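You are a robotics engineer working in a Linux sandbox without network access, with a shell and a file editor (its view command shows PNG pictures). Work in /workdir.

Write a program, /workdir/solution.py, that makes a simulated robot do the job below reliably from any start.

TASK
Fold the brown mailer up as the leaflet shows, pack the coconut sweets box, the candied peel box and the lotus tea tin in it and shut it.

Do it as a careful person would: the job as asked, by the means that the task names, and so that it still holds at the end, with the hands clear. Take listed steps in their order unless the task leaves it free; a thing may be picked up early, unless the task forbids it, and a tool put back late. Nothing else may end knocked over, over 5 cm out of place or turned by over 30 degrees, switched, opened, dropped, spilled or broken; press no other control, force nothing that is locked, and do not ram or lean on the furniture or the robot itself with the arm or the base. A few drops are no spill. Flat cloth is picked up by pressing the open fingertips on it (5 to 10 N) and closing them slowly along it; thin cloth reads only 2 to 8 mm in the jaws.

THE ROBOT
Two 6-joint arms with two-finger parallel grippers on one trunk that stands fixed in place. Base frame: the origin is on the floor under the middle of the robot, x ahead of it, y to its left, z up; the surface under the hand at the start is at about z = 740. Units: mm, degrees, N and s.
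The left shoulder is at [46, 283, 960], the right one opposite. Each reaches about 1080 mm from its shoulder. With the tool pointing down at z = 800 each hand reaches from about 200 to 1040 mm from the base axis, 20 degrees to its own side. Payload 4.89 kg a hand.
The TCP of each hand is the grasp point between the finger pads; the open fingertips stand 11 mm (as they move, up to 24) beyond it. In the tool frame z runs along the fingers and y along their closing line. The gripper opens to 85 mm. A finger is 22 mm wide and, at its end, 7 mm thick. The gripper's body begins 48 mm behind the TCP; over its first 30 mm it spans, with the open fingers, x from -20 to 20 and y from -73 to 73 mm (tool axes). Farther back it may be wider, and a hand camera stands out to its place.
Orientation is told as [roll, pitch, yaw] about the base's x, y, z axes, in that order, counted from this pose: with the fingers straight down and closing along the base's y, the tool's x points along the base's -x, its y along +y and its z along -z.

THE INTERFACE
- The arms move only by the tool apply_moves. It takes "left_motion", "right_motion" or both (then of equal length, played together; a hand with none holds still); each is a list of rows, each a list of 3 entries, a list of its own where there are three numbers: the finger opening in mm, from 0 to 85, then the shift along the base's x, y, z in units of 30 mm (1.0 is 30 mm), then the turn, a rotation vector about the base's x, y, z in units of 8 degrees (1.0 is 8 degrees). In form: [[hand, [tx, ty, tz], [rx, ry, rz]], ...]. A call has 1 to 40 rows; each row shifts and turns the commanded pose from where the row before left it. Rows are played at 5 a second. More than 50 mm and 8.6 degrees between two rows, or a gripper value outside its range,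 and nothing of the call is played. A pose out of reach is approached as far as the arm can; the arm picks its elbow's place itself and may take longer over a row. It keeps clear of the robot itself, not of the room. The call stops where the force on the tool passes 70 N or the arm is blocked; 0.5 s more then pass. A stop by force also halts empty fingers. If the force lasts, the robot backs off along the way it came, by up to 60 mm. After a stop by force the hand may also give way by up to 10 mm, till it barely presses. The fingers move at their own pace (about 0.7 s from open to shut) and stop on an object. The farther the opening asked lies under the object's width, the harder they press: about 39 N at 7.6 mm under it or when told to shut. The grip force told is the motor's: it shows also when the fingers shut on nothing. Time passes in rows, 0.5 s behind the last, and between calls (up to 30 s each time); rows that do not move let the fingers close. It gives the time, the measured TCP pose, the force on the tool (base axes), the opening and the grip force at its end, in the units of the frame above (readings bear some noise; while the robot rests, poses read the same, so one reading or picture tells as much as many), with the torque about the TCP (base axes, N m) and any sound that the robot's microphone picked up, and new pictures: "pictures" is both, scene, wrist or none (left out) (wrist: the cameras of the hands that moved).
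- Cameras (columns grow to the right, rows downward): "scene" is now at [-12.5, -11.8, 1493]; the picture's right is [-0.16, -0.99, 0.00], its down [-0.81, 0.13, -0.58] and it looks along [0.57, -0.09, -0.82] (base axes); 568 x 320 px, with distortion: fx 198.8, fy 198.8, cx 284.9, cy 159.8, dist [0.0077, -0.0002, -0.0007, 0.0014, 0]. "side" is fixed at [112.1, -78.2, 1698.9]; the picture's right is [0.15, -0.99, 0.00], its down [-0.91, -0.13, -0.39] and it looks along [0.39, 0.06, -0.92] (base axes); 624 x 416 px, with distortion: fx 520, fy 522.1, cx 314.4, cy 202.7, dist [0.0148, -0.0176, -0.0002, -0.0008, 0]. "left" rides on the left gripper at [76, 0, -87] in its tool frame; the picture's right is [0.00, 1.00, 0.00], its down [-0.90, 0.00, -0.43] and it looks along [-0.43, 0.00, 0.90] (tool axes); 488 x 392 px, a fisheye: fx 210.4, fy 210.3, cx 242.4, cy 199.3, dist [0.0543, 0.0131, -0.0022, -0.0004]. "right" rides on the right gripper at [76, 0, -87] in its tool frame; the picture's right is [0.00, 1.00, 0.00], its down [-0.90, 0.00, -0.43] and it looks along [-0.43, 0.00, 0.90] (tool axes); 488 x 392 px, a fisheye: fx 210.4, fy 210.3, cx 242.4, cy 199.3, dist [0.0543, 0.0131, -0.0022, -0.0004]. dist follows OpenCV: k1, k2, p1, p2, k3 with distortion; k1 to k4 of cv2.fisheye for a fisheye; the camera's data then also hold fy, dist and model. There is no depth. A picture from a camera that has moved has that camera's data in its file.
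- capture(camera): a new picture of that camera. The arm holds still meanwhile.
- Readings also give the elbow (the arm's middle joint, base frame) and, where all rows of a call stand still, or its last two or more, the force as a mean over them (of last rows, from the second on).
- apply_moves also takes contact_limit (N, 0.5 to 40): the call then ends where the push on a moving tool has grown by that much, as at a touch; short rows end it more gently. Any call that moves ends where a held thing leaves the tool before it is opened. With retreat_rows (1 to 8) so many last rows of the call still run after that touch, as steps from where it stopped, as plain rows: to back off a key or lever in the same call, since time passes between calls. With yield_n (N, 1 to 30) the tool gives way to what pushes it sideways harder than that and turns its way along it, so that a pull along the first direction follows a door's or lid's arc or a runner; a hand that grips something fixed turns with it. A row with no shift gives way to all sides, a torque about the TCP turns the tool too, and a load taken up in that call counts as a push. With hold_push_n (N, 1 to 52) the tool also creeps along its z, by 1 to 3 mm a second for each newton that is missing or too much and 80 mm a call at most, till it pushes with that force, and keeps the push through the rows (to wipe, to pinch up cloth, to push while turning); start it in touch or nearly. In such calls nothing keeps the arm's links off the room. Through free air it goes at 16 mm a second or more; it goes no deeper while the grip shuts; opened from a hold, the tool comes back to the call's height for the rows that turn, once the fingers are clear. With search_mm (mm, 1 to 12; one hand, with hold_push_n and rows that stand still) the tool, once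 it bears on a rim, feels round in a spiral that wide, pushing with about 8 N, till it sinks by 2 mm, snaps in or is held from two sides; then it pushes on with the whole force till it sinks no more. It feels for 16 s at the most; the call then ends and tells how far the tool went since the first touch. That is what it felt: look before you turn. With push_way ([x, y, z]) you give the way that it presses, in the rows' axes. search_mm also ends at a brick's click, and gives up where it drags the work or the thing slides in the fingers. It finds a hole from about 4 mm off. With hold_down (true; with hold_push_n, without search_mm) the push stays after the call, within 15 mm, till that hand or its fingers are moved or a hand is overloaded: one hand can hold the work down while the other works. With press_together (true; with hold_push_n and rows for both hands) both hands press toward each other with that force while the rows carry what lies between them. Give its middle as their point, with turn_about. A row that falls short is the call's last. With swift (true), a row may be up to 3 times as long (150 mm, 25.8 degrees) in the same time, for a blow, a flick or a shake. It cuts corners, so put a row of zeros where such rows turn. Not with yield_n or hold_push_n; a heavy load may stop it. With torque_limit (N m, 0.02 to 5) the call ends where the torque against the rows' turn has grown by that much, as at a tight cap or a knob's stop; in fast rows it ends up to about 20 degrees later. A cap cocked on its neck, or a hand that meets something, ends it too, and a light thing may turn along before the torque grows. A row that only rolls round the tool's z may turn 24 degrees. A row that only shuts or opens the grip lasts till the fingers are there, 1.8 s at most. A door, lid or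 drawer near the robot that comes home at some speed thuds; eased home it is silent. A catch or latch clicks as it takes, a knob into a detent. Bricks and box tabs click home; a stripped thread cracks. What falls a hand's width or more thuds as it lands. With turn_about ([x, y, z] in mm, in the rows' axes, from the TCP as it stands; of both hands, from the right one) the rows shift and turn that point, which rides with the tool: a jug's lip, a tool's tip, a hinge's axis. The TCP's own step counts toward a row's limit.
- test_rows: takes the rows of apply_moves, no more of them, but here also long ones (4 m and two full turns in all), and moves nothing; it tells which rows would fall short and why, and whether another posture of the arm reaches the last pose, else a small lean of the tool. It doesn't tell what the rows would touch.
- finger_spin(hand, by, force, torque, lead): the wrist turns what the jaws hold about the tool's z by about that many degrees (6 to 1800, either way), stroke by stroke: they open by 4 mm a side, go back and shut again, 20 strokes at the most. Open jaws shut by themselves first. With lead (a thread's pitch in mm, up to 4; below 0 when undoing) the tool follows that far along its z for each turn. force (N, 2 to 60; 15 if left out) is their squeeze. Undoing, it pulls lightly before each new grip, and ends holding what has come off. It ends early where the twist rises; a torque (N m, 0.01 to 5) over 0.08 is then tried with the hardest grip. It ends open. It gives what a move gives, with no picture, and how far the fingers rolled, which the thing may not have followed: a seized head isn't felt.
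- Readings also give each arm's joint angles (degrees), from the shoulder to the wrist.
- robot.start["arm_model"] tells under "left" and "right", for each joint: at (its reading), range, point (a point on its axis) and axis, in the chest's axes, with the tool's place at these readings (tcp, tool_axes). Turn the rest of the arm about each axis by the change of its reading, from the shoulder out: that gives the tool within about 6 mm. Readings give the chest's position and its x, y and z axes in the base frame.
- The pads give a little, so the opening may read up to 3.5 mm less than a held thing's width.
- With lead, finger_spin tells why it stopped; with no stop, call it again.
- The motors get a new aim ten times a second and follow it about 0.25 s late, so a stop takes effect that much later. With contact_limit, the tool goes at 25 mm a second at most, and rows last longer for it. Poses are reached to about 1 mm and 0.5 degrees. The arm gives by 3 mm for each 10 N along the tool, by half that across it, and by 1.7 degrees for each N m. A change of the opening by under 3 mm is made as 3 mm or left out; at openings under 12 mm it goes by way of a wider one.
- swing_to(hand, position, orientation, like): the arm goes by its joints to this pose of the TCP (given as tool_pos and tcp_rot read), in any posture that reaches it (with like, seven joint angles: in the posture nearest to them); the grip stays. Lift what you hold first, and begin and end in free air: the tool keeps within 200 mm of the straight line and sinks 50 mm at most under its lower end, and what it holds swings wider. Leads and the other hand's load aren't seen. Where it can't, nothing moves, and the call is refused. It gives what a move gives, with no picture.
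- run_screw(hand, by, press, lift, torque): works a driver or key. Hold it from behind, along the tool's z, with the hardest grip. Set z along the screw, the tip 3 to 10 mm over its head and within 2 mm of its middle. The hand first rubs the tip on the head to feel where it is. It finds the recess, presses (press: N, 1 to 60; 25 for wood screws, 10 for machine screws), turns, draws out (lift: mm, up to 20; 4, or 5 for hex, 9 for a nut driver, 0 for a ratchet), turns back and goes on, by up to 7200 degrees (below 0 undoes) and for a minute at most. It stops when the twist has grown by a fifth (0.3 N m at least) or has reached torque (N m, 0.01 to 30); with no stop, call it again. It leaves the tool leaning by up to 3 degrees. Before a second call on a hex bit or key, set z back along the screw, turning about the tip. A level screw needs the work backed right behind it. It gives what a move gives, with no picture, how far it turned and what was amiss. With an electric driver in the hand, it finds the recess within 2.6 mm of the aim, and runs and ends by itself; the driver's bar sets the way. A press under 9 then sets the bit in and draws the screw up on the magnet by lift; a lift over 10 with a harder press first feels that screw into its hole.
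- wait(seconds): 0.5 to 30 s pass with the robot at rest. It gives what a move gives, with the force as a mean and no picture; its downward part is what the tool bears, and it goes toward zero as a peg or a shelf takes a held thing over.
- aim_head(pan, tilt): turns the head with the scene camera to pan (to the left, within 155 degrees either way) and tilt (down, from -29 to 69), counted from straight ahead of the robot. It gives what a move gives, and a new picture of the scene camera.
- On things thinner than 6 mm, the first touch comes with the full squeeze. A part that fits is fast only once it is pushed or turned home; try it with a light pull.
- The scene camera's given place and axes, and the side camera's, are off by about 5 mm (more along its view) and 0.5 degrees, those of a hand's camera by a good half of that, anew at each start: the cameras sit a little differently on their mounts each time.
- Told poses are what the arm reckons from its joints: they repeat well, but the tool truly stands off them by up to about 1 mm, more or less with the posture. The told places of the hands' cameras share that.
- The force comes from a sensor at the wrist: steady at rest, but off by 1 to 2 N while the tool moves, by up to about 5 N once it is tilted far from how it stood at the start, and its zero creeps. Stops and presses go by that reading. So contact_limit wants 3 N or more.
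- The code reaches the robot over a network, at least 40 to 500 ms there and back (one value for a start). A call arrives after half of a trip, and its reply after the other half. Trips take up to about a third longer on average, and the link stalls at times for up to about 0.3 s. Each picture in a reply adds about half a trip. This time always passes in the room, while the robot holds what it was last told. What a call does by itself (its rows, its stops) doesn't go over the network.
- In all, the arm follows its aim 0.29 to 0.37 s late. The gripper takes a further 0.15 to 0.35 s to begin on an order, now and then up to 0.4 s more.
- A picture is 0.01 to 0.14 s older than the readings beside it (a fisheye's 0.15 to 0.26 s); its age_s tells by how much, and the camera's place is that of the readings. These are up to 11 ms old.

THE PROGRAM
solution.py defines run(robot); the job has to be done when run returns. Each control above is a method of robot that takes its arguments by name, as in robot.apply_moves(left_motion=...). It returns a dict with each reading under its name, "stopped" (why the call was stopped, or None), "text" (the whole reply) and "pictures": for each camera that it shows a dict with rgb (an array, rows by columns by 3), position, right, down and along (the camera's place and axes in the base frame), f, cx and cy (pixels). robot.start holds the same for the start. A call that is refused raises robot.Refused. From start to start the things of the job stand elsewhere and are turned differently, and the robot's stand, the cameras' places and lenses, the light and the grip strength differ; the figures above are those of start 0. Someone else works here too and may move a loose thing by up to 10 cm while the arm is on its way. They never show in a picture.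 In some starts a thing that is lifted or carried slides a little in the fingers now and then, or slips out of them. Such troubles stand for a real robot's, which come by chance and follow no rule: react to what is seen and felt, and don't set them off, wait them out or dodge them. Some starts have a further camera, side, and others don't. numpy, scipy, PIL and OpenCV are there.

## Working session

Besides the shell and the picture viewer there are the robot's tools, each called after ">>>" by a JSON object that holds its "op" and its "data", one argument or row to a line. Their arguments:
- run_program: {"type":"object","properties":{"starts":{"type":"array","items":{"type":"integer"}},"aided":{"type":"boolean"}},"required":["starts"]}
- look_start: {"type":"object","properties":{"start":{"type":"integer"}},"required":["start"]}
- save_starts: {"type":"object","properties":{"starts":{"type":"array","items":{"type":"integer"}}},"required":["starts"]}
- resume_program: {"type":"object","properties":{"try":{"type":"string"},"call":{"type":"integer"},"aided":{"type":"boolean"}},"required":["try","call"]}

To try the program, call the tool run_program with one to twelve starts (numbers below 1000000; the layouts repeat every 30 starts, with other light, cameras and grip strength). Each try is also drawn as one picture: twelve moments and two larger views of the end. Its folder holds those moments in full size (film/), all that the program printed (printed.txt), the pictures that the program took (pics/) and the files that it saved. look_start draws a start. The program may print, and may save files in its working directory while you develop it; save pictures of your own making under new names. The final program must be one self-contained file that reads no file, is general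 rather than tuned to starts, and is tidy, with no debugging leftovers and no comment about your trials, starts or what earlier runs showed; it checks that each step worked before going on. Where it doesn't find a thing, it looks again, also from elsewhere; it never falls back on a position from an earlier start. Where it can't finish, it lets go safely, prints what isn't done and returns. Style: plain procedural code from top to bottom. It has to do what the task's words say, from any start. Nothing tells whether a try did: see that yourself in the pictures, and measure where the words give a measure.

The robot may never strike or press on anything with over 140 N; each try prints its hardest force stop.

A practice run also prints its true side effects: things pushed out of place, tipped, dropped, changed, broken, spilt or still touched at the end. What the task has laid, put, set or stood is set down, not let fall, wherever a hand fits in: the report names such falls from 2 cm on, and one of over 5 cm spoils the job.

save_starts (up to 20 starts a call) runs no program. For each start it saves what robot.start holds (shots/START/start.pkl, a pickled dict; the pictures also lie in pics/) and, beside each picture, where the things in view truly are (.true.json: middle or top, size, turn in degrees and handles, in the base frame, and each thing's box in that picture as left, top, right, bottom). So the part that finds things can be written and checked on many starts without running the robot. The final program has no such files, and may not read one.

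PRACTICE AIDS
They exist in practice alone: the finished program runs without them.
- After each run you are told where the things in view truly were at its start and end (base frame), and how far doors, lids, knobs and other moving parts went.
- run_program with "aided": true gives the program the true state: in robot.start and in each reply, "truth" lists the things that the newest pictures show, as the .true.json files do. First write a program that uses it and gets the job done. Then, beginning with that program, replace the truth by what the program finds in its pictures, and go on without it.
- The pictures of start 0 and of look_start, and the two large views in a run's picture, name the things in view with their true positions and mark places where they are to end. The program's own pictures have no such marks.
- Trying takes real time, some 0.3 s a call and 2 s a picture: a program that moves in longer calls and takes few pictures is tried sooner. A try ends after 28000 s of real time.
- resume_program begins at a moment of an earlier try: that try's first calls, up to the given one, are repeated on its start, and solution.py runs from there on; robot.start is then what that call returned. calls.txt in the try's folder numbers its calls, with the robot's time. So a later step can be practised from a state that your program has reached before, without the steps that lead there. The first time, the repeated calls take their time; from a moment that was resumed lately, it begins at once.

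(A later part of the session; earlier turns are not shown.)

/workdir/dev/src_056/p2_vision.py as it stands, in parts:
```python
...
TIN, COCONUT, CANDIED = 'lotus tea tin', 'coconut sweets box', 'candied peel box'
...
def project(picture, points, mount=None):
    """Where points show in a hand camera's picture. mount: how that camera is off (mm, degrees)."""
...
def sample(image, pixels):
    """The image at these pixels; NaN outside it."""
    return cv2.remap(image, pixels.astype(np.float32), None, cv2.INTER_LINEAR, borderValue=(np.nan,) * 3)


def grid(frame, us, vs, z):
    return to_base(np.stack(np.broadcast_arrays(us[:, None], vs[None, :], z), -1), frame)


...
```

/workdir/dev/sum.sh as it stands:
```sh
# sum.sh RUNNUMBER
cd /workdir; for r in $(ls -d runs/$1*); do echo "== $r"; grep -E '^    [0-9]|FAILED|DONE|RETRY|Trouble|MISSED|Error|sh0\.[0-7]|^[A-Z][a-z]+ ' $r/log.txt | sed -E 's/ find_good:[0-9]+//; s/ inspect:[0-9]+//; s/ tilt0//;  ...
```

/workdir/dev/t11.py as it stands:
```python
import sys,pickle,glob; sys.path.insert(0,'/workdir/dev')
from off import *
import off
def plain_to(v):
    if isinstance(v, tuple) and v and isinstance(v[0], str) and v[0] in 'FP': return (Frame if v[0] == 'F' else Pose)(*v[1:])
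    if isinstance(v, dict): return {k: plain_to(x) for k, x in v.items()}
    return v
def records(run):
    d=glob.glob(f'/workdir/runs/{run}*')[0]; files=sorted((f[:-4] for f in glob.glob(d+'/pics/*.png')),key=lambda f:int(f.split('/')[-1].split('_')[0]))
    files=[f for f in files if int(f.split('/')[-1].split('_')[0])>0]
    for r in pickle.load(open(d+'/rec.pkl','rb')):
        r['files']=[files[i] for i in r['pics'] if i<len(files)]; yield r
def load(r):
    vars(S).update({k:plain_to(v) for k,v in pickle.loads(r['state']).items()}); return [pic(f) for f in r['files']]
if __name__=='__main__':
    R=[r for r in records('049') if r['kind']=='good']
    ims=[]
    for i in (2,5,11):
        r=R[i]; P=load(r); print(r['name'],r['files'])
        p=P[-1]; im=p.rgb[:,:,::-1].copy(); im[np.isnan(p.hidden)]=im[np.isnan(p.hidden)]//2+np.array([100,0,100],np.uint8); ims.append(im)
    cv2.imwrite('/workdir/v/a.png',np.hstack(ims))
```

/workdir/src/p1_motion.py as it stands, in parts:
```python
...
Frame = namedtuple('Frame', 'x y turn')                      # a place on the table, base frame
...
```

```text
truly, parts that move: brown mailer left inner wall turns from 90 (shut) to 0 (open) degrees: -0 at the start, -0 to 108.9 on the way, 87.1 at the end; brown mailer left wall top turns from 90 (shut) to 0 (open) degrees: -0 at the start, -0.7 to 93.4 on the way, 92.1 at the end; brown mailer left back ear turns from 90 (shut) to 0 (open) degrees: 0 at the start, -25.6 to 142.9 on the way, 89.4 at the end; brown mailer left outer wall turns from 90 (shut) to 0 (open) degrees: -0 at the start, -0.2 to 90.4 on the way, 89.5 at the end; brown mailer left lid wing turns from 90 (shut) to 0 (open) degrees: 0 at the start, -1.3 to 0 on the way, -1 at the end; brown mailer left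 front ear turns from 90 (shut) to 0 (open) degrees: -0 at the start, -9.1 to 144.8 on the way, 89.4 at the end; brown mailer right lid wing turns from 90 (shut) to 0 (open) degrees: 0 at the start, 0 to 0 on the way, 0 at the end; brown mailer right back ear turns from 90 (shut) to 0 (open) degrees: 0 at the start, -25.6 to 138.6 on the way, 89.4 at the end

start 58: the program ran to its end; ended at 777 s after 365 calls; force stops 0; side effects: none; picture: runs/057_start58/film.png
truly, at the start (base frame, mm): brown mailer middle [419.0, 56.0, 741.0], turned -98.0 degrees; coconut sweets box middle [605.0, 248.0, 751.0], turned 115.0 degrees; brown mailer inside top [423.0, 56.0, 743.0], turned -98.0 degrees; candied peel box middle [600.0, -238.0, 750.0], turned -50.0 degrees; lotus tea tin middle [493.0, -183.0, 752.0], turned -46.0 degrees; filter housing middle [496.0, -328.0, 807.0], turned -90.0 degrees; filter housing middle [601.0, -328.0, 807.0], turned -90.0 degrees; brown mailer left lid wing middle [581.0, 136.0, 741.0], turned to 0.0 degrees (shut 90.0, open 0.0); filter housing middle [391.0, -328.0, 807.0], turned -90.0 degrees; leaflet middle [798.0, 60.0, 873.0], turned -90.0 degrees; brown mailer left back ear middle [507.0, 156.0, 741.0], turned to 0.0 degrees (shut 90.0, open 0.0); brown mailer left inner wall middle [443.0, 233.0, 741.0], turned to -0.0 degrees (shut 90.0, open 0.0); brown mailer lid middle [567.0, 36.0, 741.0], turned to -0.0 degrees (shut 90.0, open 0.0); brown mailer left wall top middle [439.0, 205.0, 741.0], turned to -0.0 degrees (shut 90.0, open 0.0); brown mailer tuck flap middle [637.0, 26.0, 741.0], turned to -0.0 degrees (shut 90.0, open 0.0); brown mailer left outer wall middle [435.0, 175.0, 741.0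], turned to -0.0 degrees (shut 90.0, open 0.0)
truly, at the end (base frame, mm): brown mailer middle [514.0, 61.0, 741.0], turned -86.0 degrees; coconut sweets box middle [512.0, 113.0, 754.0], turned -177.0 degrees; brown mailer inside top [518.0, 61.0, 743.0], turned -86.0 degrees; candied peel box middle [517.0, 55.0, 753.0], turned 3.0 degrees; lotus tea tin middle [538.0, 9.0, 755.0], turned -38.0 degrees; brown mailer left wall top middle [508.0, 151.0, 795.0], turned to 89.0 degrees (shut 90.0, open 0.0); brown mailer right wall top middle [519.0, -29.0, 795.0], turned to 89.2 degrees (shut 90.0, open 0.0); brown mailer left lid wing middle [509.0, 141.0, 773.0], turned to 94.6 degrees (shut 90.0, open 0.0); brown mailer left outer wall middle [508.0, 154.0, 768.0], turned to 89.5 degrees (shut 90.0, open 0.0); brown mailer right lid wing middle [520.0, -20.0, 773.0], turned to 92.9 degrees (shut 90.0, open 0.0); brown mailer right outer wall middle [520.0, -32.0, 768.0], turned to 89.5 degrees (shut 90.0, open 0.0); brown mailer left inner wall middle [508.0, 147.0, 769.0], turned to 90.2 degrees (shut 90.0, open 0.0); brown mailer left back ear middle [535.0, 153.0, 766.0], turned to 89.4 degrees (shut 90.0, open 0.0); brown mailer right inner wall middle [519.0, -25.0, 769.0], turned to 90.0 degrees (shut 90.0, open 0.0); brown mailer right front ear middle [491.0, -31.0, 767.0], turned to 89.4 degrees (shut 90.0, open 0.0); brown mailer left front ear middle [480.0, 149.0, 767.0], turned to 89.4 degrees (shut 90.0, open 0.0)
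truly, parts that move: brown mailer left lid wing turns from 90 (shut) to 0 (open) degrees: 0 at the start, 0 to 160.2 on the way, 94.6 at the end; brown mailer left back ear turns from 90 (shut) to 0 (open) degrees: 0 at the start, -25.8 to 138.7 on the way, 89.4 at the end; brown mailer left inner wall turns from 90 (shut) to 0 (open) degrees: -0 at the start, -0 to 110 on the way, 90.2 at the end; brown mailer lid turns from 90 (shut) to 0 (open) degrees: -0 at the start, -18.7 to 91.5 on the way, 91.5 at the end; brown mailer left wall top turns from 90 (shut) to 0 (open) degrees: -0 at the start, -0.6 to 94.2 on the way, 89 at the end; brown mailer tuck flap turns from 90 (shut) to 0 (open) degrees: -0 at the start, -0 to 117 on the way, 88 at the end; brown mailer left outer wall turns from 90 (shut) to 0 (open) degrees: -0 at the start, -0.1 to 90.4 on the way, 89.5 at the end; brown mailer right lid wing turns from 90 (shut) to 0 (open) degrees: 0 at the start, 0 to 157.4 on the way, 92.9 at the end

start 59: the program ran to its end; ended at 679 s after 368 calls; force stops 0; side effects: none; picture: runs/057_start59/film.png
truly, at the start (base frame, mm): brown mailer middle [521.0, -11.0, 741.0], turned -105.0 degrees; coconut sweets box middle [622.0, 247.0, 751.0], turned 154.0 degrees; brown mailer inside top [525.0, -12.0, 743.0], turned -105.0 degrees; candied peel box middle [596.0, -264.0, 750.0], turned 10.0 degrees; lotus tea tin middle [729.0, -227.0, 752.0], turned 29.0 degrees; filter housing middle [596.0, -428.0, 807.0], turned -90.0 degrees; filter housing middle [491.0, -428.0, 807.0], turned -90.0 degrees; filter housing middle [701.0, -428.0, 807.0], turned -90.0 degrees; brown mailer right inner wall middle [476.0, -184.0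, 741.0], turned to 0.0 degrees (shut 90.0, open 0.0); brown mailer right wall top middle [483.0, -156.0, 741.0], turned to -0.0 degrees (shut 90.0, open 0.0); brown mailer right back ear middle [565.0, -137.0, 741.0], turned to 0.0 degrees (shut 90.0, open 0.0); brown mailer right lid wing middle [641.0, -146.0, 741.0], turned to 0.0 degrees (shut 90.0, open 0.0); brown mailer right outer wall middle [491.0, -127.0, 741.0], turned to -0.0 degrees (shut 90.0, open 0.0); brown mailer left inner wall middle [566.0, 162.0, 741.0], turned to -0.0 degrees (shut 90.0, open 0.0); brown mailer left wall top middle [559.0, 134.0, 741.0], turned to -0.0 degrees (shut 90.0, open 0.0); brown mailer left outer wall middle [551.0, 105.0, 741.0], turned to -0.0 degrees (shut 90.0, open 0.0)
truly, at the end (base frame, mm): brown mailer middle [529.0, -46.0, 741.0], turned -85.0 degrees; coconut sweets box middle [531.0, 5.0, 754.0], turned 177.0 degrees; brown mailer inside top [533.0, -45.0, 743.0], turned -85.0 degrees; candied peel box middle [533.0, -51.0, 753.0], turned 4.0 degrees; lotus tea tin middle [550.0, -97.0, 755.0], turned 32.0 degrees; brown mailer left wall top middle [522.0, 44.0, 795.0], turned to 90.1 degrees (shut 90.0, open 0.0); brown mailer right wall top middle [536.0, -136.0, 794.0], turned to 91.9 degrees (shut 90.0, open 0.0); brown mailer left lid wing middle [523.0, 35.0, 773.0], turned to 92.9 degrees (shut 90.0, open 0.0); brown mailer left outer wall middle [521.0, 48.0, 768.0], turned to 89.5 degrees (shut 90.0, open 0.0); brown mailer right lid wing middle [536.0, -126.0, 773.0], turned to 94.0 degrees (shut 90.0, open 0.0); brown mailer right outer wall middle [536.0, -139.0, 768.0], turned to 89.5 degrees (shut 90.0, open 0.0); brown mailer left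 inner wall middle [522.0, 40.0, 769.0], turned to 89.1 degrees (shut 90.0, open 0.0); brown mailer left back ear middle [549.0, 46.0, 766.0], turned to 89.4 degrees (shut 90.0, open 0.0); brown mailer right inner wall middle [536.0, -132.0, 769.0], turned to 87.3 degrees (shut 90.0, open 0.0); brown mailer right front ear middle [508.0, -138.0, 767.0], turned to 89.4 degrees (shut 90.0, open 0.0); brown mailer right back ear middle [563.0, -133.0, 766.0], turned to 89.4 degrees (shut 90.0, open 0.0)
truly, parts that move: brown mailer right inner wall turns from 90 (shut) to 0 (open) degrees: 0 at the start, 0 to 110.2 on the way, 87.3 at the end; brown mailer right wall top turns from 90 (shut) to 0 (open) degrees: -0 at the start, -0 to 99.3 on the way, 91.9 at the end; brown mailer right back ear turns from 90 (shut) to 0 (open) degrees: 0 at the start, -26.5 to 141.3 on the way, 89.4 at the end; brown mailer right lid wing turns from 90 (shut) to 0 (open) degrees: 0 at the start, 0 to 159.8 on the way, 94 at the end; brown mailer right outer wall turns from 90 (shut) to 0 (open) degrees: -0 at the start, -0.2 to 90.4 on the way, 89.5 at the end; brown mailer left inner wall turns from 90 (shut) to 0 (open) degrees: -0 at the start, -0 to 102 on the way, 89.1 at the end; brown mailer left wall top turns from 90 (shut) to 0 (open) degrees: -0 at the start, -0.5 to 91.6 on the way, 90.1 at the end; brown mailer left outer wall turns from 90 (shut) to 0 (open) degrees: -0 at the start, -0.7 to 90.5 on the way, 89.5 at the end

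start 60: the program ran to its end; ended at 731 s after 478 calls; force stops 0; side effects: none; picture: runs/057_start60/film.png
truly, at the start (base frame, mm): brown mailer middle [441.0, -40.0, 741.0], turned -87.0 degrees; coconut sweets box middle [439.0, 266.0, 751.0], turned -151.0 degrees; brown mailer inside top [445.0, -40.0, 743.0], turned -87.0 degrees; candied peel box middle [508.0, -287.0, 750.0], turned 49.0 degrees; lotus tea tin middle [658.0, -246.0, 752.0], turned 50.0 degrees; filter housing middle [496.0, -378.0, 807.0], turned -90.0 degrees; filter housing middle [601.0, -378.0, 807.0], turned -90.0 degrees; filter housing middle [391.0, -378.0, 807.0], turned -90.0 degrees; yellow end piece middle [571.0, -458.0, 747.0], turned -90.0 degrees; yellow end piece middle [481.0, -458.0, 747.0], turned -90.0 degrees; brown mailer left inner wall middle [432.0, 138.0, 741.0], turned to -0.0 degrees (shut 90.0, open 0.0); brown mailer left back ear middle [509.0, 74.0, 741.0], turned to 0.0 degrees (shut 90.0, open 0.0); brown mailer left wall top middle [433.0, 109.0, 741.0], turned to -0.0 degrees (shut 90.0, open 0.0); brown mailer left lid wing middle [585.0, 68.0, 741.0], turned to 0.0 degrees (shut 90.0, open 0.0); brown mailer left outer wall middle [435.0, 80.0, 741.0], turned to -0.0 degrees (shut 90.0, open 0.0); yellow end piece middle [391.0, -458.0, 747.0], turned -90.0 degrees
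truly, at the end (base frame, mm): brown mailer middle [510.0, 8.0, 741.0], turned -90.0 degrees; coconut sweets box middle [544.0, 264.0, 751.0], turned -179.0 degrees; brown mailer inside top [514.0, 8.0, 743.0], turned -90.0 degrees; candied peel box middle [508.0, -287.0, 750.0], turned 49.0 degrees; lotus tea tin middle [599.0, -182.0, 752.0], turned 56.0 degrees; brown mailer tuck flap middle [559.0, 8.0, 912.0], turned to 0.9 degrees (shut 90.0, open 0.0); brown mailer left lid wing middle [560.0, 109.0, 842.0], turned to -1.0 degrees (shut 90.0, open 0.0); brown mailer right lid wing middle [559.0, -93.0, 842.0], turned to 0.0 degrees (shut 90.0, open 0.0); leaflet middle [785.0, 14.0, 873.0], turned -90.0 degrees; brown mailer lid middle [559.0, 8.0, 842.0], turned to 0.7 degrees (shut 90.0, open 0.0); brown mailer left wall top middle [510.0, 98.0, 794.0], turned to 90.9 degrees (shut 90.0, open 0.0); brown mailer right wall top middle [510.0, -83.0, 794.0], turned to 94.2 degrees (shut 90.0, open 0.0); brown mailer left back ear middle [538.0, 98.0, 767.0], turned to 89.4 degrees (shut 90.0, open 0.0); brown mailer right back ear middle [538.0, -83.0, 767.0], turned to 89.4 degrees (shut 90.0, open 0.0); filter housing middle [601.0, -378.0, 807.0], turned -90.0 degrees; brown mailer left outer wall middle [510.0, 101.0, 768.0], turned to 89.5 degrees (shut 90.0, open 0.0)
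truly, parts that move: brown mailer left inner wall turns from 90 (shut) to 0 (open) degrees: -0 at the start, -0 to 105.5 on the way, 88.4 at the end; brown mailer left back ear turns from 90 (shut) to 0 (open) degrees: 0 at the start, -21.9 to 140.7 on the way, 89.4 at the end; brown mailer left wall top turns from 90 (shut) to 0 (open) degrees: -0 at the start, -0.6 to 91 on the way, 90.9 at the end; brown mailer left lid wing turns from 90 (shut) to 0 (open) degrees: 0 at the start, -1.3 to 0 on the way, -1 at the end; brown mailer left outer wall turns from 90 (shut) to 0 (open) degrees: -0 at the start, -0.5 to 90.4 on the way, 89.5 at the end; brown mailer right lid wing turns from 90 (shut) to 0 (open) degrees: 0 at the start, 0 to 0 on the way, 0 at the end; brown mailer right back ear turns from 90 (shut) to 0 (open) degrees: 0 at the start, -21.9 to 142.2 on the way, 89.4 at the end; brown mailer tuck flap turns from 90 (shut) to 0 (open) degrees: -0 at the start, -0 to 1.6 on the way, 0.9 at the end

start 61: the program ran to its end; ended at 771 s after 394 calls; force stops 0; side effects: none; picture: runs/057_start61/film.png
truly, at the start (base frame, mm): brown mailer middle [538.0, 118.0, 741.0], turned -112.0 degrees; coconut sweets box middle [522.0, 372.0, 751.0], turned -133.0 degrees; brown mailer inside top [541.0, 117.0, 743.0], turned -112.0 degrees; candied peel box middle [516.0, -164.0, 750.0], turned 178.0 degrees; lotus tea tin middle [569.0, -91.0, 752.0], turned -150.0 degrees; filter housing middle [491.0, -278.0, 807.0], turned -90.0 degrees; brown mailer left inner wall middle [603.0, 285.0, 741.0], turned to -0.0 degrees (shut 90.0, open 0.0); filter housing middle [596.0, -278.0, 807.0], turned -90.0 degrees; brown mailer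 left wall top middle [592.0, 258.0, 741.0], turned to -0.0 degrees (shut 90.0, open 0.0); brown mailer left outer wall middle [582.0, 230.0, 741.0], turned to -0.0 degrees (shut 90.0, open 0.0); brown mailer left front ear middle [509.0, 249.0, 741.0], turned to -0.0 degrees (shut 90.0, open 0.0); brown mailer left back ear middle [647.0, 194.0, 741.0], turned to 0.0 degrees (shut 90.0, open 0.0); drip plate middle [493.0, 501.0, 747.0], turned -90.0 degrees; filter housing middle [701.0, -278.0, 807.0], turned -90.0 degrees; bamboo tray middle [663.0, 566.0, 750.0], turned -90.0 degrees; brown mailer left lid wing middle [714.0, 157.0, 741.0], turned to 0.0 degrees (shut 90.0, open 0.0)
truly, at the end (base frame, mm): brown mailer middle [529.0, 106.0, 741.0], turned -86.0 degrees; coconut sweets box middle [529.0, 158.0, 754.0], turned -175.0 degrees; brown mailer inside top [533.0, 106.0, 743.0], turned -86.0 degrees; candied peel box middle [532.0, 101.0, 753.0], turned -176.0 degrees; lotus tea tin middle [551.0, 54.0, 755.0], turned -148.0 degrees; brown mailer left wall top middle [523.0, 196.0, 794.0], turned to 92.8 degrees (shut 90.0, open 0.0); brown mailer right wall top middle [536.0, 16.0, 794.0], turned to 93.0 degrees (shut 90.0, open 0.0); brown mailer left lid wing middle [524.0, 187.0, 773.0], turned to 92.8 degrees (shut 90.0, open 0.0); brown mailer left outer wall middle [522.0, 199.0, 768.0], turned to 89.5 degrees (shut 90.0, open 0.0); brown mailer right lid wing middle [536.0, 26.0, 773.0], turned to 94.8 degrees (shut 90.0, open 0.0); brown mailer right outer wall middle [536.0, 13.0, 768.0], turned to 89.5 degrees (shut 90.0, open 0.0); brown mailer left inner wall middle [523.0, 192.0, 768.0], turned to 86.4 degrees (shut 90.0, open 0.0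); brown mailer left back ear middle [550.0, 198.0, 766.0], turned to 89.4 degrees (shut 90.0, open 0.0); brown mailer right inner wall middle [536.0, 20.0, 768.0], turned to 86.2 degrees (shut 90.0, open 0.0); brown mailer right front ear middle [508.0, 14.0, 767.0], turned to 89.4 degrees (shut 90.0, open 0.0); brown mailer left front ear middle [494.0, 194.0, 767.0], turned to 89.4 degrees (shut 90.0, open 0.0)
truly, parts that move: brown mailer left inner wall turns from 90 (shut) to 0 (open) degrees: -0 at the start, -0 to 101.8 on the way, 86.4 at the end; brown mailer left wall top turns from 90 (shut) to 0 (open) degrees: -0 at the start, -0.6 to 93 on the way, 92.8 at the end; brown mailer left outer wall turns from 90 (shut) to 0 (open) degrees: -0 at the start, -0.1 to 90.4 on the way, 89.5 at the end; brown mailer left front ear turns from 90 (shut) to 0 (open) degrees: -0 at the start, -6.5 to 144.9 on the way, 89.4 at the end; brown mailer left back ear turns from 90 (shut) to 0 (open) degrees: 0 at the start, -24.4 to 143.1 on the way, 89.4 at the end; brown mailer left lid wing turns from 90 (shut) to 0 (open) degrees: 0 at the start, -1 to 157.4 on the way, 92.8 at the end; brown mailer back wall turns from 90 (shut) to 0 (open) degrees: -0 at the start, -0 to 146.7 on the way, 91.4 at the end; brown mailer lid turns from 90 (shut) to 0 (open) degrees: -0 at the start, -17.7 to 91.5 on the way, 91.4 at the end
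```

```bash
cd /workdir && grep -h pick_up runs/057_start*/log.txt | grep -v '^    ' | awk 'NR%1==0' | cut -c1-90 | head -120
```

```text
  coco 19 pick_up sc0.95 at[155,257],-74 err(-1.5,0.2,1) z11 tilt0
  coco 24 pick_up sc0.58 at[95,276],-74 err(6.9,1.0,3) z11 tilt0 MISSED
  coco 39 pick_up sc0.93 at[86,274],-76 err(-1.5,-0.5,1) z11 tilt0
  coco 44 pick_up sc0.89 at[98,238],-62 err(11.4,-36.2,14) z11 tilt0 MISSED
  coco 59 pick_up sc0.93 at[85,274],-74 err(-2.0,0.5,2) z11 tilt0
  coco 64 pick_up sc0.88 at[96,238],-60 err(11.7,-35.2,14) z11 tilt0 MISSED
  coco 79 pick_up sc0.93 at[83,273],-72 err(-1.5,0.0,2) z11 tilt0
  coco 84 pick_up sc0.87 at[96,237],-60 err(12.5,-36.2,13) z11 tilt0 MISSED
  coco 99 pick_up sc0.94 at[82,273],-72 err(-2.0,0.0,1) z11 tilt0
  coco 104 pick_up sc0.89 at[96,237],-58 err(14.5,-34.8,14) z11 tilt0 MISSED
  coco 119 pick_up sc0.93 at[80,271],-70 err(-1.4,-0.5,2) z11 tilt0
  coco 124 pick_up sc0.88 at[96,236],-56 err(15.3,-35.8,14) z11 tilt0 MISSED
  coco 139 pick_up sc0.93 at[79,271],-68 err(-1.9,-0.5,2) z11 tilt0
  coco 144 pick_up sc0.86 at[96,237],-54 err(16.0,-34.2,13) z11 tilt0 MISSED
  cand 23 pick_up sc0.97 at[124,-251],-66 err(1.5,0.1,0) z10 tilt0
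  cand 28 pick_up sc0.93 at[127,-251],-66 err(3.1,-0.8,-1) z10 tilt0
  lotu 248 pick_up sc0.89 at[358,-264],0 err(-1.0,-0.7,0) z12 tilt0
  lotu 253 pick_up sc0.61 at[354,-244],0 err(-5.1,19.3,0) z12 tilt0 MISSED
  lotu 276 pick_up sc0.89 at[358,-264],0 err(-1.0,-0.7,0) z12 tilt0
  lotu 281 pick_up sc0.62 at[354,-242],0 err(-5.1,20.8,0) z12 tilt0 MISSED
  lotu 304 pick_up sc0.88 at[358,-264],0 err(-1.0,-0.7,0) z12 tilt0
  lotu 309 pick_up sc0.61 at[354,-242],0 err(-6.1,20.8,0) z12 tilt0 MISSED
  lotu 332 pick_up sc0.96 at[360,-264],0 err(-0.5,-0.7,0) z12 tilt0
  lotu 337 pick_up sc0.46 at[412,-205],0 err(50.7,58.6,0) z12 tilt0 MISSED
  coco 358 pick_up sc0.97 at[314,278],32 err(0.6,0.6,0) z11 tilt0
  coco 363 pick_up sc0.48 at[285,262],28 err(-29.2,-16.9,-4) z11 tilt0 MISSED
  cand 384 pick_up sc0.97 at[240,-244],2 err(0.4,0.3,1) z10 tilt0
  cand 389 pick_up sc0.96 at[240,-244],0 err(-0.1,0.8,-1) z10 tilt0
  lotu 19 pick_up sc0.91 at[225,-196],0 err(1.6,1.1,0) z12 tilt0
  lotu 24 pick_up sc0.73 at[225,-195],0 err(1.0,2.1,0) z12 tilt0
  lotu 222 pick_up sc0.86 at[310,-228],0 err(3.2,-0.1,0) z12 tilt0
  lotu 227 pick_up sc0.29 at[329,-223],0 err(21.7,6.0,0) z12 tilt0 MISSED
  coco 248 pick_up sc0.96 at[318,212],82 err(-0.9,-0.4,1) z11 tilt0
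  coco 253 pick_up sc0.42 at[316,199],78 err(-2.1,-13.2,-3) z11 tilt0 MISSED
  cand 274 pick_up sc0.95 at[241,-291],44 err(3.0,0.1,-2) z10 tilt0
  cand 279 pick_up sc0.92 at[243,-292],42 err(4.1,-0.3,-3) z10 tilt0
  coco 19 pick_up sc0.97 at[165,272],-38 err(-0.1,-0.8,-1) z11 tilt0
  coco 24 pick_up sc0.50 at[164,271],-36 err(-0.8,0.1,2) z11 tilt0 MISSED
  cand 32 pick_up sc0.96 at[78,-256],-4 err(-1.3,1.2,0) z10 tilt0
  cand 37 pick_up sc0.96 at[77,-254],-2 err(-3.1,2.3,2) z10 tilt0
  lotu 242 pick_up sc0.93 at[255,-240],0 err(-0.1,1.7,0) z12 tilt0
  lotu 247 pick_up sc0.47 at[257,-240],0 err(1.9,0.2,0) z12 tilt0 MISSED
  coco 268 pick_up sc0.97 at[241,259],0 err(0.3,-0.9,0) z11 tilt0
  coco 273 pick_up sc0.54 at[240,261],2 err(-0.7,-0.9,2) z11 tilt0 MISSED
  cand 294 pick_up sc0.97 at[327,-244],0 err(-1.2,1.2,0) z10 tilt0
  cand 299 pick_up sc0.96 at[326,-242],-2 err(-2.2,2.2,-2) z10 tilt0
  lotu 234 pick_up sc0.90 at[220,-274],0 err(0.6,-0.3,0) z12 tilt0
  lotu 239 pick_up sc0.63 at[224,-276],0 err(4.1,-2.2,0) z12 tilt0
  coco 260 pick_up sc0.96 at[244,251],70 err(-0.5,-1.0,-1) z11 tilt0
  coco 265 pick_up sc0.59 at[244,248],68 err(-0.4,-3.7,-3) z11 tilt0 MISSED
  cand 288 pick_up sc0.97 at[347,-298],-14 err(1.1,1.6,-2) z10 tilt0
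  cand 293 pick_up sc0.95 at[349,-299],-12 err(2.4,0.5,1) z10 tilt0
  cand 301 pick_up sc0.96 at[326,-244],2 err(0.5,1.2,0) z10 tilt0
  cand 306 pick_up sc0.95 at[325,-244],0 err(-0.5,0.7,-1) z10 tilt0
  lotu 19 pick_up sc0.95 at[345,-184],0 err(-0.4,-0.4,0) z12 tilt0
  lotu 24 pick_up sc0.79 at[346,-184],0 err(0.1,1.1,0) z12 tilt0
  lotu 48 pick_up sc0.96 at[280,40],0 err(3.1,0.6,0) z15 tilt0
  lotu 53 pick_up sc0.59 at[282,41],0 err(4.1,0.1,0) z15 tilt0 MISSED
  coco 61 pick_up sc0.95 at[319,191],34 err(1.8,-0.2,1) z11 tilt0
  coco 66 pick_up sc0.60 at[315,187],32 err(-3.2,-3.1,-2) z11 tilt0 MISSED
  lotu 264 pick_up sc0.93 at[240,200],0 err(1.6,-1.4,0) z12 tilt0
  lotu 269 pick_up sc0.73 at[244,198],0 err(4.1,-2.4,0) z12 tilt0
  coco 290 pick_up sc0.92 at[326,200],0 err(0.1,-1.4,0) z11 tilt0
  coco 295 pick_up sc0.53 at[370,196],-20 err(44.1,-4.4,-20) z11 tilt0 MISSED
  coco 318 pick_up sc0.94 at[327,200],0 err(1.7,-0.4,0) z11 tilt0
  coco 323 pick_up sc0.57 at[370,196],-20 err(44.2,-4.4,-20) z11 tilt0 MISSED
  coco 346 pick_up sc0.94 at[327,200],0 err(1.7,-0.4,0) z11 tilt0
  coco 351 pick_up sc0.57 at[370,194],-20 err(44.2,-4.9,-20) z11 tilt0 MISSED
  coco 374 pick_up sc0.96 at[327,198],0 err(1.7,-0.9,0) z11 tilt0
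  coco 379 pick_up sc0.56 at[371,194],-22 err(45.7,-3.9,-22) z11 tilt0 MISSED
  coco 402 pick_up sc0.95 at[327,197],0 err(1.7,-1.4,0) z11 tilt0
  coco 407 pick_up sc0.55 at[370,191],-20 err(44.2,-3.9,-20) z11 tilt0 MISSED
  coco 430 pick_up sc0.94 at[327,195],-2 err(1.6,0.1,-2) z11 tilt0
  coco 435 pick_up sc0.54 at[369,190],-22 err(44.0,-5.4,-21) z11 tilt0 MISSED
  coco 458 pick_up sc0.93 at[327,195],-2 err(1.6,0.1,-1) z11 tilt0
  coco 463 pick_up sc0.52 at[369,190],-22 err(44.0,-5.4,-20) z11 tilt0 MISSED
  lotu 19 pick_up sc0.95 at[189,-237],0 err(-0.3,0.3,0) z12 tilt0
  lotu 24 pick_up sc0.78 at[190,-235],0 err(0.2,2.3,0) z12 tilt0
  coco 32 pick_up sc0.95 at[304,190],-64 err(0.8,-2.8,1) z11 tilt0
  coco 37 pick_up sc0.49 at[303,191],-64 err(0.1,-1.6,0) z11 tilt0 MISSED
  lotu 233 pick_up sc0.96 at[225,-244],0 err(0.8,-0.0,0) z12 tilt0
  lotu 238 pick_up sc0.40 at[279,-235],0 err(55.2,11.7,0) z12 tilt0 MISSED
  coco 259 pick_up sc0.96 at[307,200],0 err(0.3,-1.7,0) z11 tilt0
  coco 264 pick_up sc0.70 at[308,202],2 err(1.8,-0.7,1) z11 tilt0
  cand 285 pick_up sc0.97 at[297,-291],-50 err(0.9,1.7,0) z10 tilt0
  cand 288 pick_up sc0.96 at[296,-291],-52 err(0.2,1.7,-2) z10 tilt0
  cand 293 pick_up sc0.93 at[296,-292],-54 err(1.5,0.6,-2) z10 tilt0
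  lotu 23 pick_up sc0.96 at[327,-177],0 err(1.5,1.9,0) z12 tilt0
  lotu 28 pick_up sc0.82 at[327,-175],0 err(1.9,1.9,0) z12 tilt0
  cand 36 pick_up sc0.95 at[192,-215],12 err(0.1,0.7,2) z10 tilt0
  cand 41 pick_up sc0.95 at[193,-213],10 err(0.1,1.8,-1) z10 tilt0
  lotu 239 pick_up sc0.92 at[327,-227],0 err(2.7,1.4,0) z12 tilt0
  lotu 244 pick_up sc0.45 at[327,-228],0 err(3.2,-0.6,0) z12 tilt0 MISSED
  coco 265 pick_up sc0.93 at[220,295],-24 err(-0.8,-0.1,2) z11 tilt0
  coco 270 pick_up sc0.44 at[221,295],-26 err(-0.1,0.1,-1) z11 tilt0 MISSED
  cand 291 pick_up sc0.97 at[241,-228],0 err(0.1,0.6,1) z10 tilt0
  cand 296 pick_up sc0.95 at[242,-226],-2 err(0.6,2.6,-1) z10 tilt0
  coco 19 pick_up sc0.95 at[136,263],28 err(-2.3,-0.8,-0) z11 tilt0
  coco 24 pick_up sc0.53 at[131,261],30 err(-7.3,-3.0,2) z11 tilt0 MISSED
  lotu 226 pick_up sc0.91 at[355,-249],0 err(2.5,1.5,0) z12 tilt0
  lotu 231 pick_up sc0.62 at[302,-284],0 err(13.3,-90.5,0) z12 tilt0 MISSED
  lotu 262 pick_up sc0.90 at[291,-193],0 err(1.5,0.4,0) z12 tilt0
  lotu 267 pick_up sc0.51 at[305,-200],0 err(14.6,-7.5,0) z12 tilt0 MISSED
  lotu 298 pick_up sc0.90 at[292,-192],0 err(2.0,0.9,0) z12 tilt0
  lotu 303 pick_up sc0.52 at[306,-201],0 err(16.1,-8.5,0) z12 tilt0 MISSED
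  lotu 334 pick_up sc0.90 at[292,-190],0 err(2.0,1.4,0) z12 tilt0
  lotu 339 pick_up sc0.52 at[308,-199],0 err(15.6,-8.9,0) z12 tilt1 MISSED
  lotu 370 pick_up sc0.89 at[294,-189],0 err(2.5,0.9,0) z12 tilt0
  lotu 375 pick_up sc0.52 at[308,-196],0 err(14.5,-6.9,0) z13 tilt0 MISSED
  lotu 406 pick_up sc0.90 at[295,-187],0 err(2.0,0.4,0) z12 tilt0
  lotu 411 pick_up sc0.53 at[309,-196],0 err(16.0,-8.9,0) z12 tilt0 MISSED
  lotu 442 pick_up sc0.88 at[295,-186],0 err(1.9,0.9,0) z12 tilt0
  lotu 447 pick_up sc0.52 at[311,-194],0 err(16.5,-8.4,0) z12 tilt0 MISSED
  lotu 23 pick_up sc0.95 at[166,-192],0 err(1.2,-0.5,0) z12 tilt0
  lotu 28 pick_up sc0.78 at[165,-192],0 err(0.2,1.0,0) z12 tilt0
  coco 36 pick_up sc0.94 at[122,272],48 err(1.3,0.1,1) z11 tilt0
  coco 41 pick_up sc0.67 at[117,267],46 err(-3.8,-4.8,-2) z11 tilt0
  cand 49 pick_up sc0.97 at[114,-265],-2 err(1.9,-1.1,0) z10 tilt0
  cand 54 pick_up sc0.96 at[116,-265],0 err(3.0,-0.7,2) z10 tilt0
  lotu 265 pick_up sc0.89 at[243,-230],0 err(2.8,-1.6,0) z12 tilt0
```

```bash
cd /workdir && H=6 sh dev/sum.sh 057
```

```text
== runs/057_start45
    0 MOVED 20 pick_up:1049<move_aside:1109 coconut [-57.0, 15.0, 0.0] tilt 0
  coco 24 pick_up sc0.58 at[95,276],-74 err(6.9,1.0,3) z11 MISSED
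While trying to clear the work place: the coconut sweets box does not sit right in the jaws.
RETRY work_place_is_clear () 36  box[1,0],0
  coco 44 pick_up sc0.89 at[98,238],-62 err(11.4,-36.2,14) z11 MISSED
While trying to clear the work place: the coconut sweets box does not sit right in the jaws.
== runs/057_start51
  lotu 253 pick_up sc0.61 at[354,-244],0 err(-5.1,19.3,0) z12 MISSED
While trying to pack the lotus tea tin: the lotus tea tin does not sit right in the jaws.
  lotu 264 is_packed sc0.00 at[-50,-87],0 err(-253.0,180.9,0) z12 MISSED
  lotu 268 is_packed sc0.00 at[-50,72],0 err(-253.2,339.9,0) z12 MISSED
RETRY is_packed ('lotus tea tin',) 273 box[0,0],-0
  lotu 281 pick_up sc0.62 at[354,-242],0 err(-5.1,20.8,0) z12 MISSED
== runs/057_start54
  lotu 227 pick_up sc0.29 at[329,-223],0 err(21.7,6.0,0) z12 MISSED
  coco 253 pick_up sc0.42 at[316,199],78 err(-2.1,-13.2,-3) z11 MISSED
DONE LLW=92 RLW=94 box[-1,0],-0 LID (91.5, 88.0) t 738.1
== runs/057_start55
  coco 24 pick_up sc0.50 at[164,271],-36 err(-0.8,0.1,2) z11 MISSED
  lotu 247 pick_up sc0.47 at[257,-240],0 err(1.9,0.2,0) z12 MISSED
  coco 273 pick_up sc0.54 at[240,261],2 err(-0.7,-0.9,2) z11 MISSED
DONE LLW=92 RLW=96 box[-1,-1],0 LID (91.5, 88.0) t 759.0
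== runs/057_start56
RETRY side_wall_is_raised (-1,) 190 BW=88 FW=90 RFE=81 box[0,0],-0
  coco 265 pick_up sc0.59 at[244,248],68 err(-0.4,-3.7,-3) z11 MISSED
DONE LLW=94 RLW=95 box[-1,0],0 LID (91.4, 88.1) t 736.5
== runs/057_start57
    26 t33 move_aside:1114<clear_work_place:1125 [0,0,0][0,-1,0]} g85.1,43.2  box[-1,-1],0 right hand out of reach,approached as far as the arm can: row 11 (row 11: 
    27 t35 lower:1072<move_aside:1116 [0,0,0][0,-1,0]} g85.1,43.2  box[-1,-1],0 right hand out of reach,approached as far as the arm can: row 2 (row 2: the arm would
    28 t36 lower:1072<move_aside:1116 [0,0,0][0,-1,-1]} g85.1,43.2  box[-1,-1],0 right hand out of reach,approached as far as the arm can: row 1 (row 1: the arm woul
    29 t37 lower:1072<move_aside:1116 [0,0,0][0,-1,-1]} g85.1,43.2  box[-1,-1],0 right hand out of reach,approached as far as the arm can: row 1 (row 1: the arm woul
    30 t38 lower:1072<move_aside:1116 [0,0,0][0,-1,0]} g85.1,43.2  box[-1,-1],0 right hand out of reach,approached as far as the arm can: row 1 (row 1: the arm would
    31 t39 lower:1072<move_aside:1116 [0,0,0][0,-1,0]} g85.1,43.2  box[-1,-1],0 right hand out of reach,approached as far as the arm can: row 1 (row 1: the arm would
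== runs/057_start58
  coco 37 pick_up sc0.49 at[303,191],-64 err(0.1,-1.6,0) z11 MISSED
  lotu 238 pick_up sc0.40 at[279,-235],0 err(55.2,11.7,0) z12 MISSED
DONE LLW=95 RLW=93 box[0,0],0 LID (91.5, 88.0) t 776.0
== runs/057_start59
  lotu 244 pick_up sc0.45 at[327,-228],0 err(3.2,-0.6,0) z12 MISSED
  coco 270 pick_up sc0.44 at[221,295],-26 err(-0.1,0.1,-1) z11 MISSED
DONE LLW=93 RLW=94 box[0,0],0 LID (91.4, 88.1) t 678.9
== runs/057_start60
  coco 24 pick_up sc0.53 at[131,261],30 err(-7.3,-3.0,2) z11 MISSED
    0 MOVED 227 pick_up:1049<pack:1155 lotus t [-40.0, 35.0, 0.0] tilt 0
    0 MOVED 228 pick_up:1050<pack:1155 lotus t [-24.0, 21.0, 0.0] tilt 0
  lotu 231 pick_up sc0.62 at[302,-284],0 err(13.3,-90.5,0) z12 MISSED
While trying to pack the lotus tea tin: the lotus tea tin does not sit right in the jaws.
  lotu 242 is_packed sc0.00 at[-50,-87],0 err(-133.0,110.9,0) z12 MISSED
== runs/057_start61
  lotu 270 pick_up sc0.46 at[188,-277],0 err(-51.9,-48.4,0) z12 MISSED
  coco 296 pick_up sc0.49 at[241,258],0 err(1.2,-0.7,0) z11 MISSED
DONE LLW=93 RLW=95 box[-1,1],-0 LID (91.4, 88.1) t 770.9
17:03
```

```bash
cd /workdir && cat dev/off.py && cat > dev/t17.py <<'EOF'
import sys; sys.path.insert(0,'/workdir/dev')
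from t11 import *
ims=[]
for run,idx in (('057_start45',[1,3]),('057_start51',[3,9]),('057_start57',[9]),('057_start60',[3,5]),('057_start54',[7])):
    R=[r for r in records(run) if r['kind']=='good' and r['args'][1]==(-70,70)]
    for i in idx:
        r=R[i]; P=load(r); p=P[-1]; im=p.rgb[:,:,::-1].copy()
        cv2.putText(im,run[4:]+' '+r['name'][:4],(5,20),0,0.6,(0,255,0),2); ims.append(im)
cv2.imwrite('/workdir/v/a.png',np.vstack([np.hstack(ims[:4]),np.hstack(ims[4:8])]))
EOF
python3 dev/t17.py; sed -n 1,40p runs/057_start57/log.txt | cut -c1-170
```

```text
"""offline access to the program's functions"""
import sys,glob,json,cv2,numpy as np,time
sys.path.insert(0,'/workdir/dev'); import cam; from lay import things
G={}
for f in ('p1_motion','p2_vision'): exec(compile(open(f'/workdir/src/{f}.py').read(),f,'exec'),G)
globals().update(G)
class Files:
    def capture(s,camera): return {'pictures':{camera:cam.load(s.path)}}
S.robot=Files(); S.mount={1:np.zeros(6),-1:np.zeros(6)}; S.folds={}; S.table=Frame(370,0,0)
def pic(path):
    S.robot.path=path; p=take_picture(1 if path.endswith('left') else -1); p.rgb=cam.load(path)['rgb']; return p
def overlay(p,frame,folds,mount=None,k=2):
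    im=cv2.resize(p.rgb[:,:,::-1],None,fx=k,fy=k,interpolation=cv2.INTER_CUBIC).copy()
    faces=mailer_faces(frame,folds); mount=S.mount[p.side] if mount is None else mount
    for f in faces[1::2]: cv2.polylines(im,[np.round((project(p,f,mount)+.5)*k*16-8).astype(np.int32)],True,(255,80,0),1,cv2.LINE_AA,4)
    idx,n,px,tot=outline_errors(p,faces,mount,3)
    for q in px: cv2.circle(im,tuple(np.round((q+.5)*k-.5).astype(int).tolist()),1,(0,0,255),-1)
    return im
STAGE 0 survey call 0 t=0.0
  lotu 16 locate sc0.91 at[346,-185],0 err(0.6,-0.9,0) z12 tilt0
  coco 16 locate sc0.90 at[319,188],34 err(1.6,-2.4,1) z11 tilt0
  cand 16 locate sc0.84 at[295,-288],16 err(-1.4,2.6,0) z10 tilt0
  table [352.6, 5.1, 0.0] blank [500.7, -16.9, 5.9] 3
STAGE 1 clear the work place call 16 t=15.7
  lotu 19 pick_up sc0.95 at[345,-184],0 err(-0.4,-0.4,0) z12 tilt0
  lotu 24 pick_up sc0.79 at[346,-184],0 err(0.1,1.1,0) z12 tilt0
    26 t33 move_aside:1114<clear_work_place:1125 {l: [0,0,0],r: [0,-1,0]} g85.1,43.2  box[-1,-1],0 right hand out of reach,approached as far as the arm can: row 11 (row 1
    27 t35 lower:1072<move_aside:1116 {l: [0,0,0],r: [0,-1,0]} g85.1,43.2  box[-1,-1],0 right hand out of reach,approached as far as the arm can: row 2 (row 2: the arm wo
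    28 t36 lower:1072<move_aside:1116 {l: [0,0,0],r: [0,-1,-1]} g85.1,43.2  box[-1,-1],0 right hand out of reach,approached as far as the arm can: row 1 (row 1: the arm w
    29 t37 lower:1072<move_aside:1116 {l: [0,0,0],r: [0,-1,-1]} g85.1,43.2  box[-1,-1],0 right hand out of reach,approached as far as the arm can: row 1 (row 1: the arm w
    30 t38 lower:1072<move_aside:1116 {l: [0,0,0],r: [0,-1,0]} g85.1,43.2  box[-1,-1],0 right hand out of reach,approached as far as the arm can: row 1 (row 1: the arm wo
    31 t39 lower:1072<move_aside:1116 {l: [0,0,0],r: [0,-1,0]} g85.1,43.2  box[-1,-1],0 right hand out of reach,approached as far as the arm can: row 1 (row 1: the arm wo
    32 t40 lower:1072<move_aside:1116 {l: [0,0,0],r: [0,-1,0]} g85.1,43.2  box[-1,-1],0 right hand out of reach,approached as far as the arm can: row 1 (row 1: the arm wo
While trying to clear the work place: the place aside is not free.
    34 t43 let_go:183 {l: [0,0,0],r: [0,-1,0]} g85.1,43.2  box[-1,-1],0 right hand out of reach,approached as far as the arm can: row 2 (row 2: the arm would meet the oth
  lotu 41 locate sc0.93 at[278,40],0 err(1.1,0.1,0) z15 tilt0
  coco 41 locate sc0.90 at[319,190],32 err(1.6,-0.9,-1) z11 tilt0
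  cand 41 locate sc0.88 at[296,-290],16 err(0.1,1.1,0) z10 tilt0
  look 45 work_place_is_clear sh0.97 moved(0.2,-0.3,-0.0) err(0.9,0.8,-0.1) 
RETRY work_place_is_clear () 45  box[-1,-1],0
  lotu 48 pick_up sc0.96 at[280,40],0 err(3.1,0.6,0) z15 tilt0
  lotu 53 pick_up sc0.59 at[282,41],0 err(4.1,0.1,0) z15 tilt0 MISSED
  coco 61 pick_up sc0.95 at[319,191],34 err(1.8,-0.2,1) z11 tilt0
  coco 66 pick_up sc0.60 at[315,187],32 err(-3.2,-3.1,-2) z11 tilt0 MISSED
  lotu 75 locate sc0.95 at[240,202],0 err(1.1,1.1,0) z12 tilt0
  coco 75 locate sc0.92 at[326,200],0 err(1.1,-0.4,0) z11 tilt0
  cand 75 locate sc0.88 at[296,-290],16 err(0.1,1.1,0) z10 tilt0
  look 79 work_place_is_clear sh0.97 moved(0.1,0.2,0.0) err(0.9,1.0,-0.1) 
STAGE 2 fold up the back wall call 79 t=103.0
  look 89 slide_to_edge sh0.95 moved(12.8,-1.5,1.2) err(0.4,0.7,0.2) 
  look 99 slide_to_edge sh0.96 moved(2.4,-0.1,0.5) err(0.0,0.0,-0.5) 
  look 118 back_wall_stands sh0.91 moved(-2.1,1.1,-0.1) err(0.9,0.1,-0.7) BW=83
STAGE 3 fold up the front wall call 118 t=182.5
  look 131 front_wall_stands sh0.93 moved(2.3,0.5,-1.2) err(0.2,0.7,0.1) FW=82
STAGE 4 fold in the right ears call 131 t=219.0
  look 138 hold_at sh0.84 moved(0.8,-0.2,-0.1) err(0.4,-0.1,-0.1) 
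  look 149 ears_are_in sh0.92 moved(-0.1,0.2,0.0) err(0.4,0.1,-0.1) RBE=85 RFE=85/84
STAGE 5 fold in the left ears call 149 t=266.4
```

View /workdir/v/a.png

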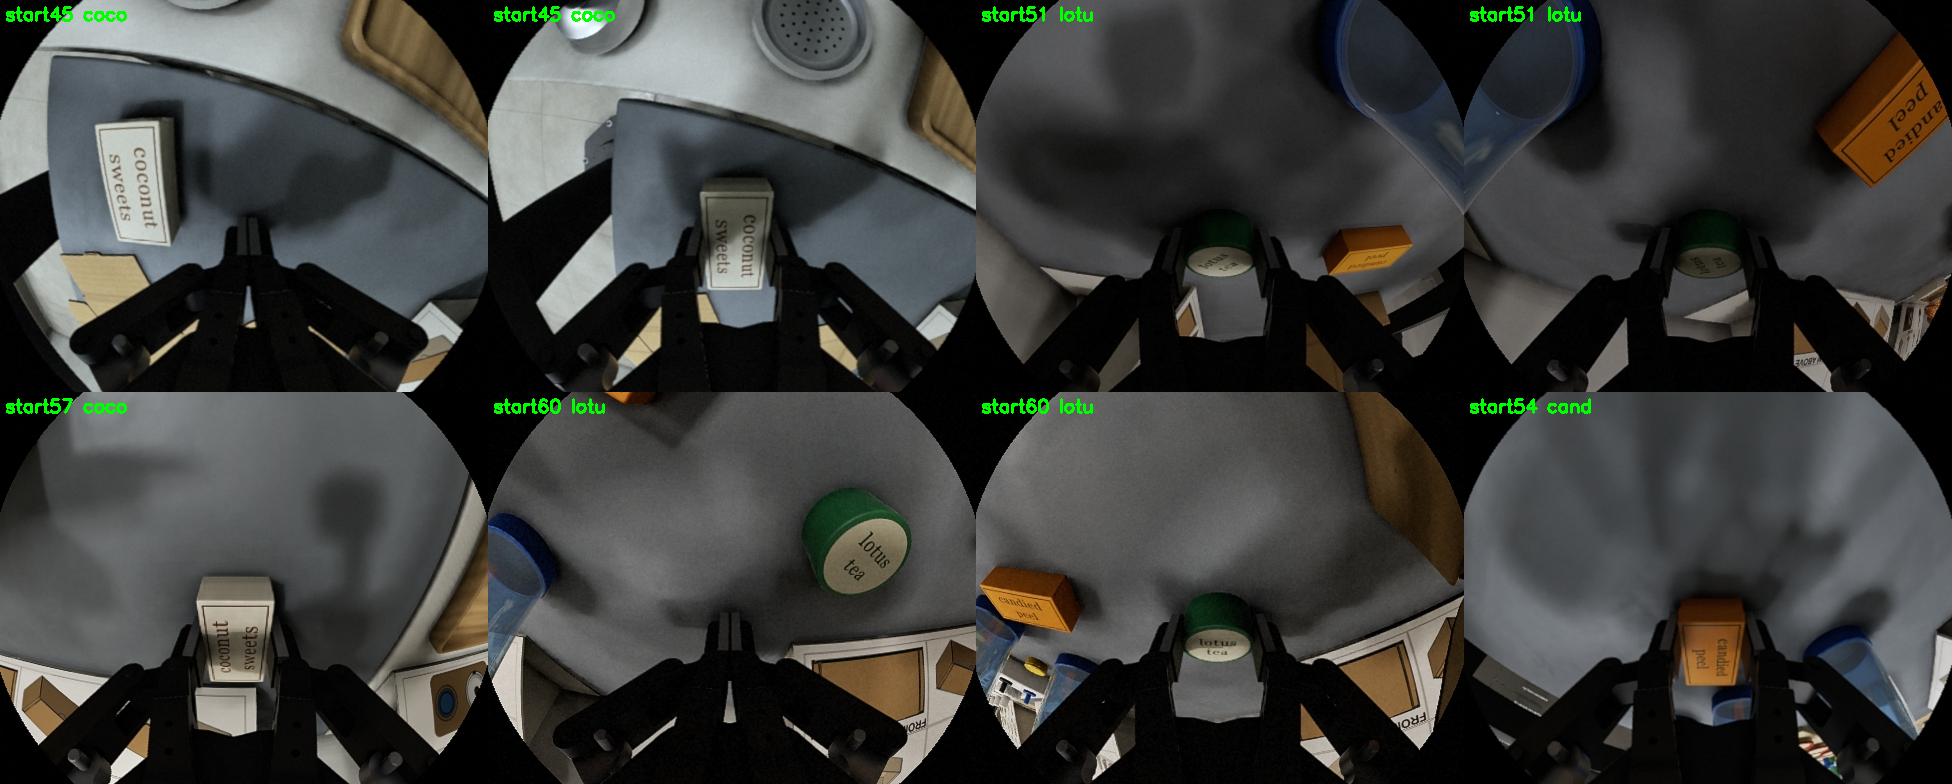

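```bash
cd /workdir && cat > dev/t17.py <<'EOF'
import sys; sys.path.insert(0,'/workdir/dev')
from t11 import *
ims=[];n=0
for run in ('057_start45','057_start51','057_start54','057_start55','057_start56','057_start57','057_start58','057_start59','057_start60','057_start61'):
    R=[r for r in records(run) if r['kind']=='good' and r['args'][1]==(-70,70) and r['name']==COCONUT]
    k=0
    for r in R:
        P=load(r); p=P[-1]
        if p.position[2]>740+200: continue
        k+=1
        if k>2: break
        fr=Frame(*r['args'][0]); us=np.arange(-70,70,1.); g=grid(fr,us,us,22); px=project(p,g)
        im=np.nan_to_num(sample(p.rgb[:,:,::-1].astype(np.float32),px)).astype(np.uint8)
        l=np.nan_to_num(sample(p.light+p.hidden,px),nan=-3); w=np.nan_to_num(sample(p.warmth+p.hidden,px),nan=-3)
        f=lambda a:np.dstack([np.clip(a,0,255).astype(np.uint8)]*3)
        ims.append(np.vstack([im,f(128+l*100),f(100+w*400)]))
ims=ims[:14]
cv2.imwrite('/workdir/v/a.png',np.hstack(ims))
EOF
python3 dev/t17.py
```

```text
(no output)
```

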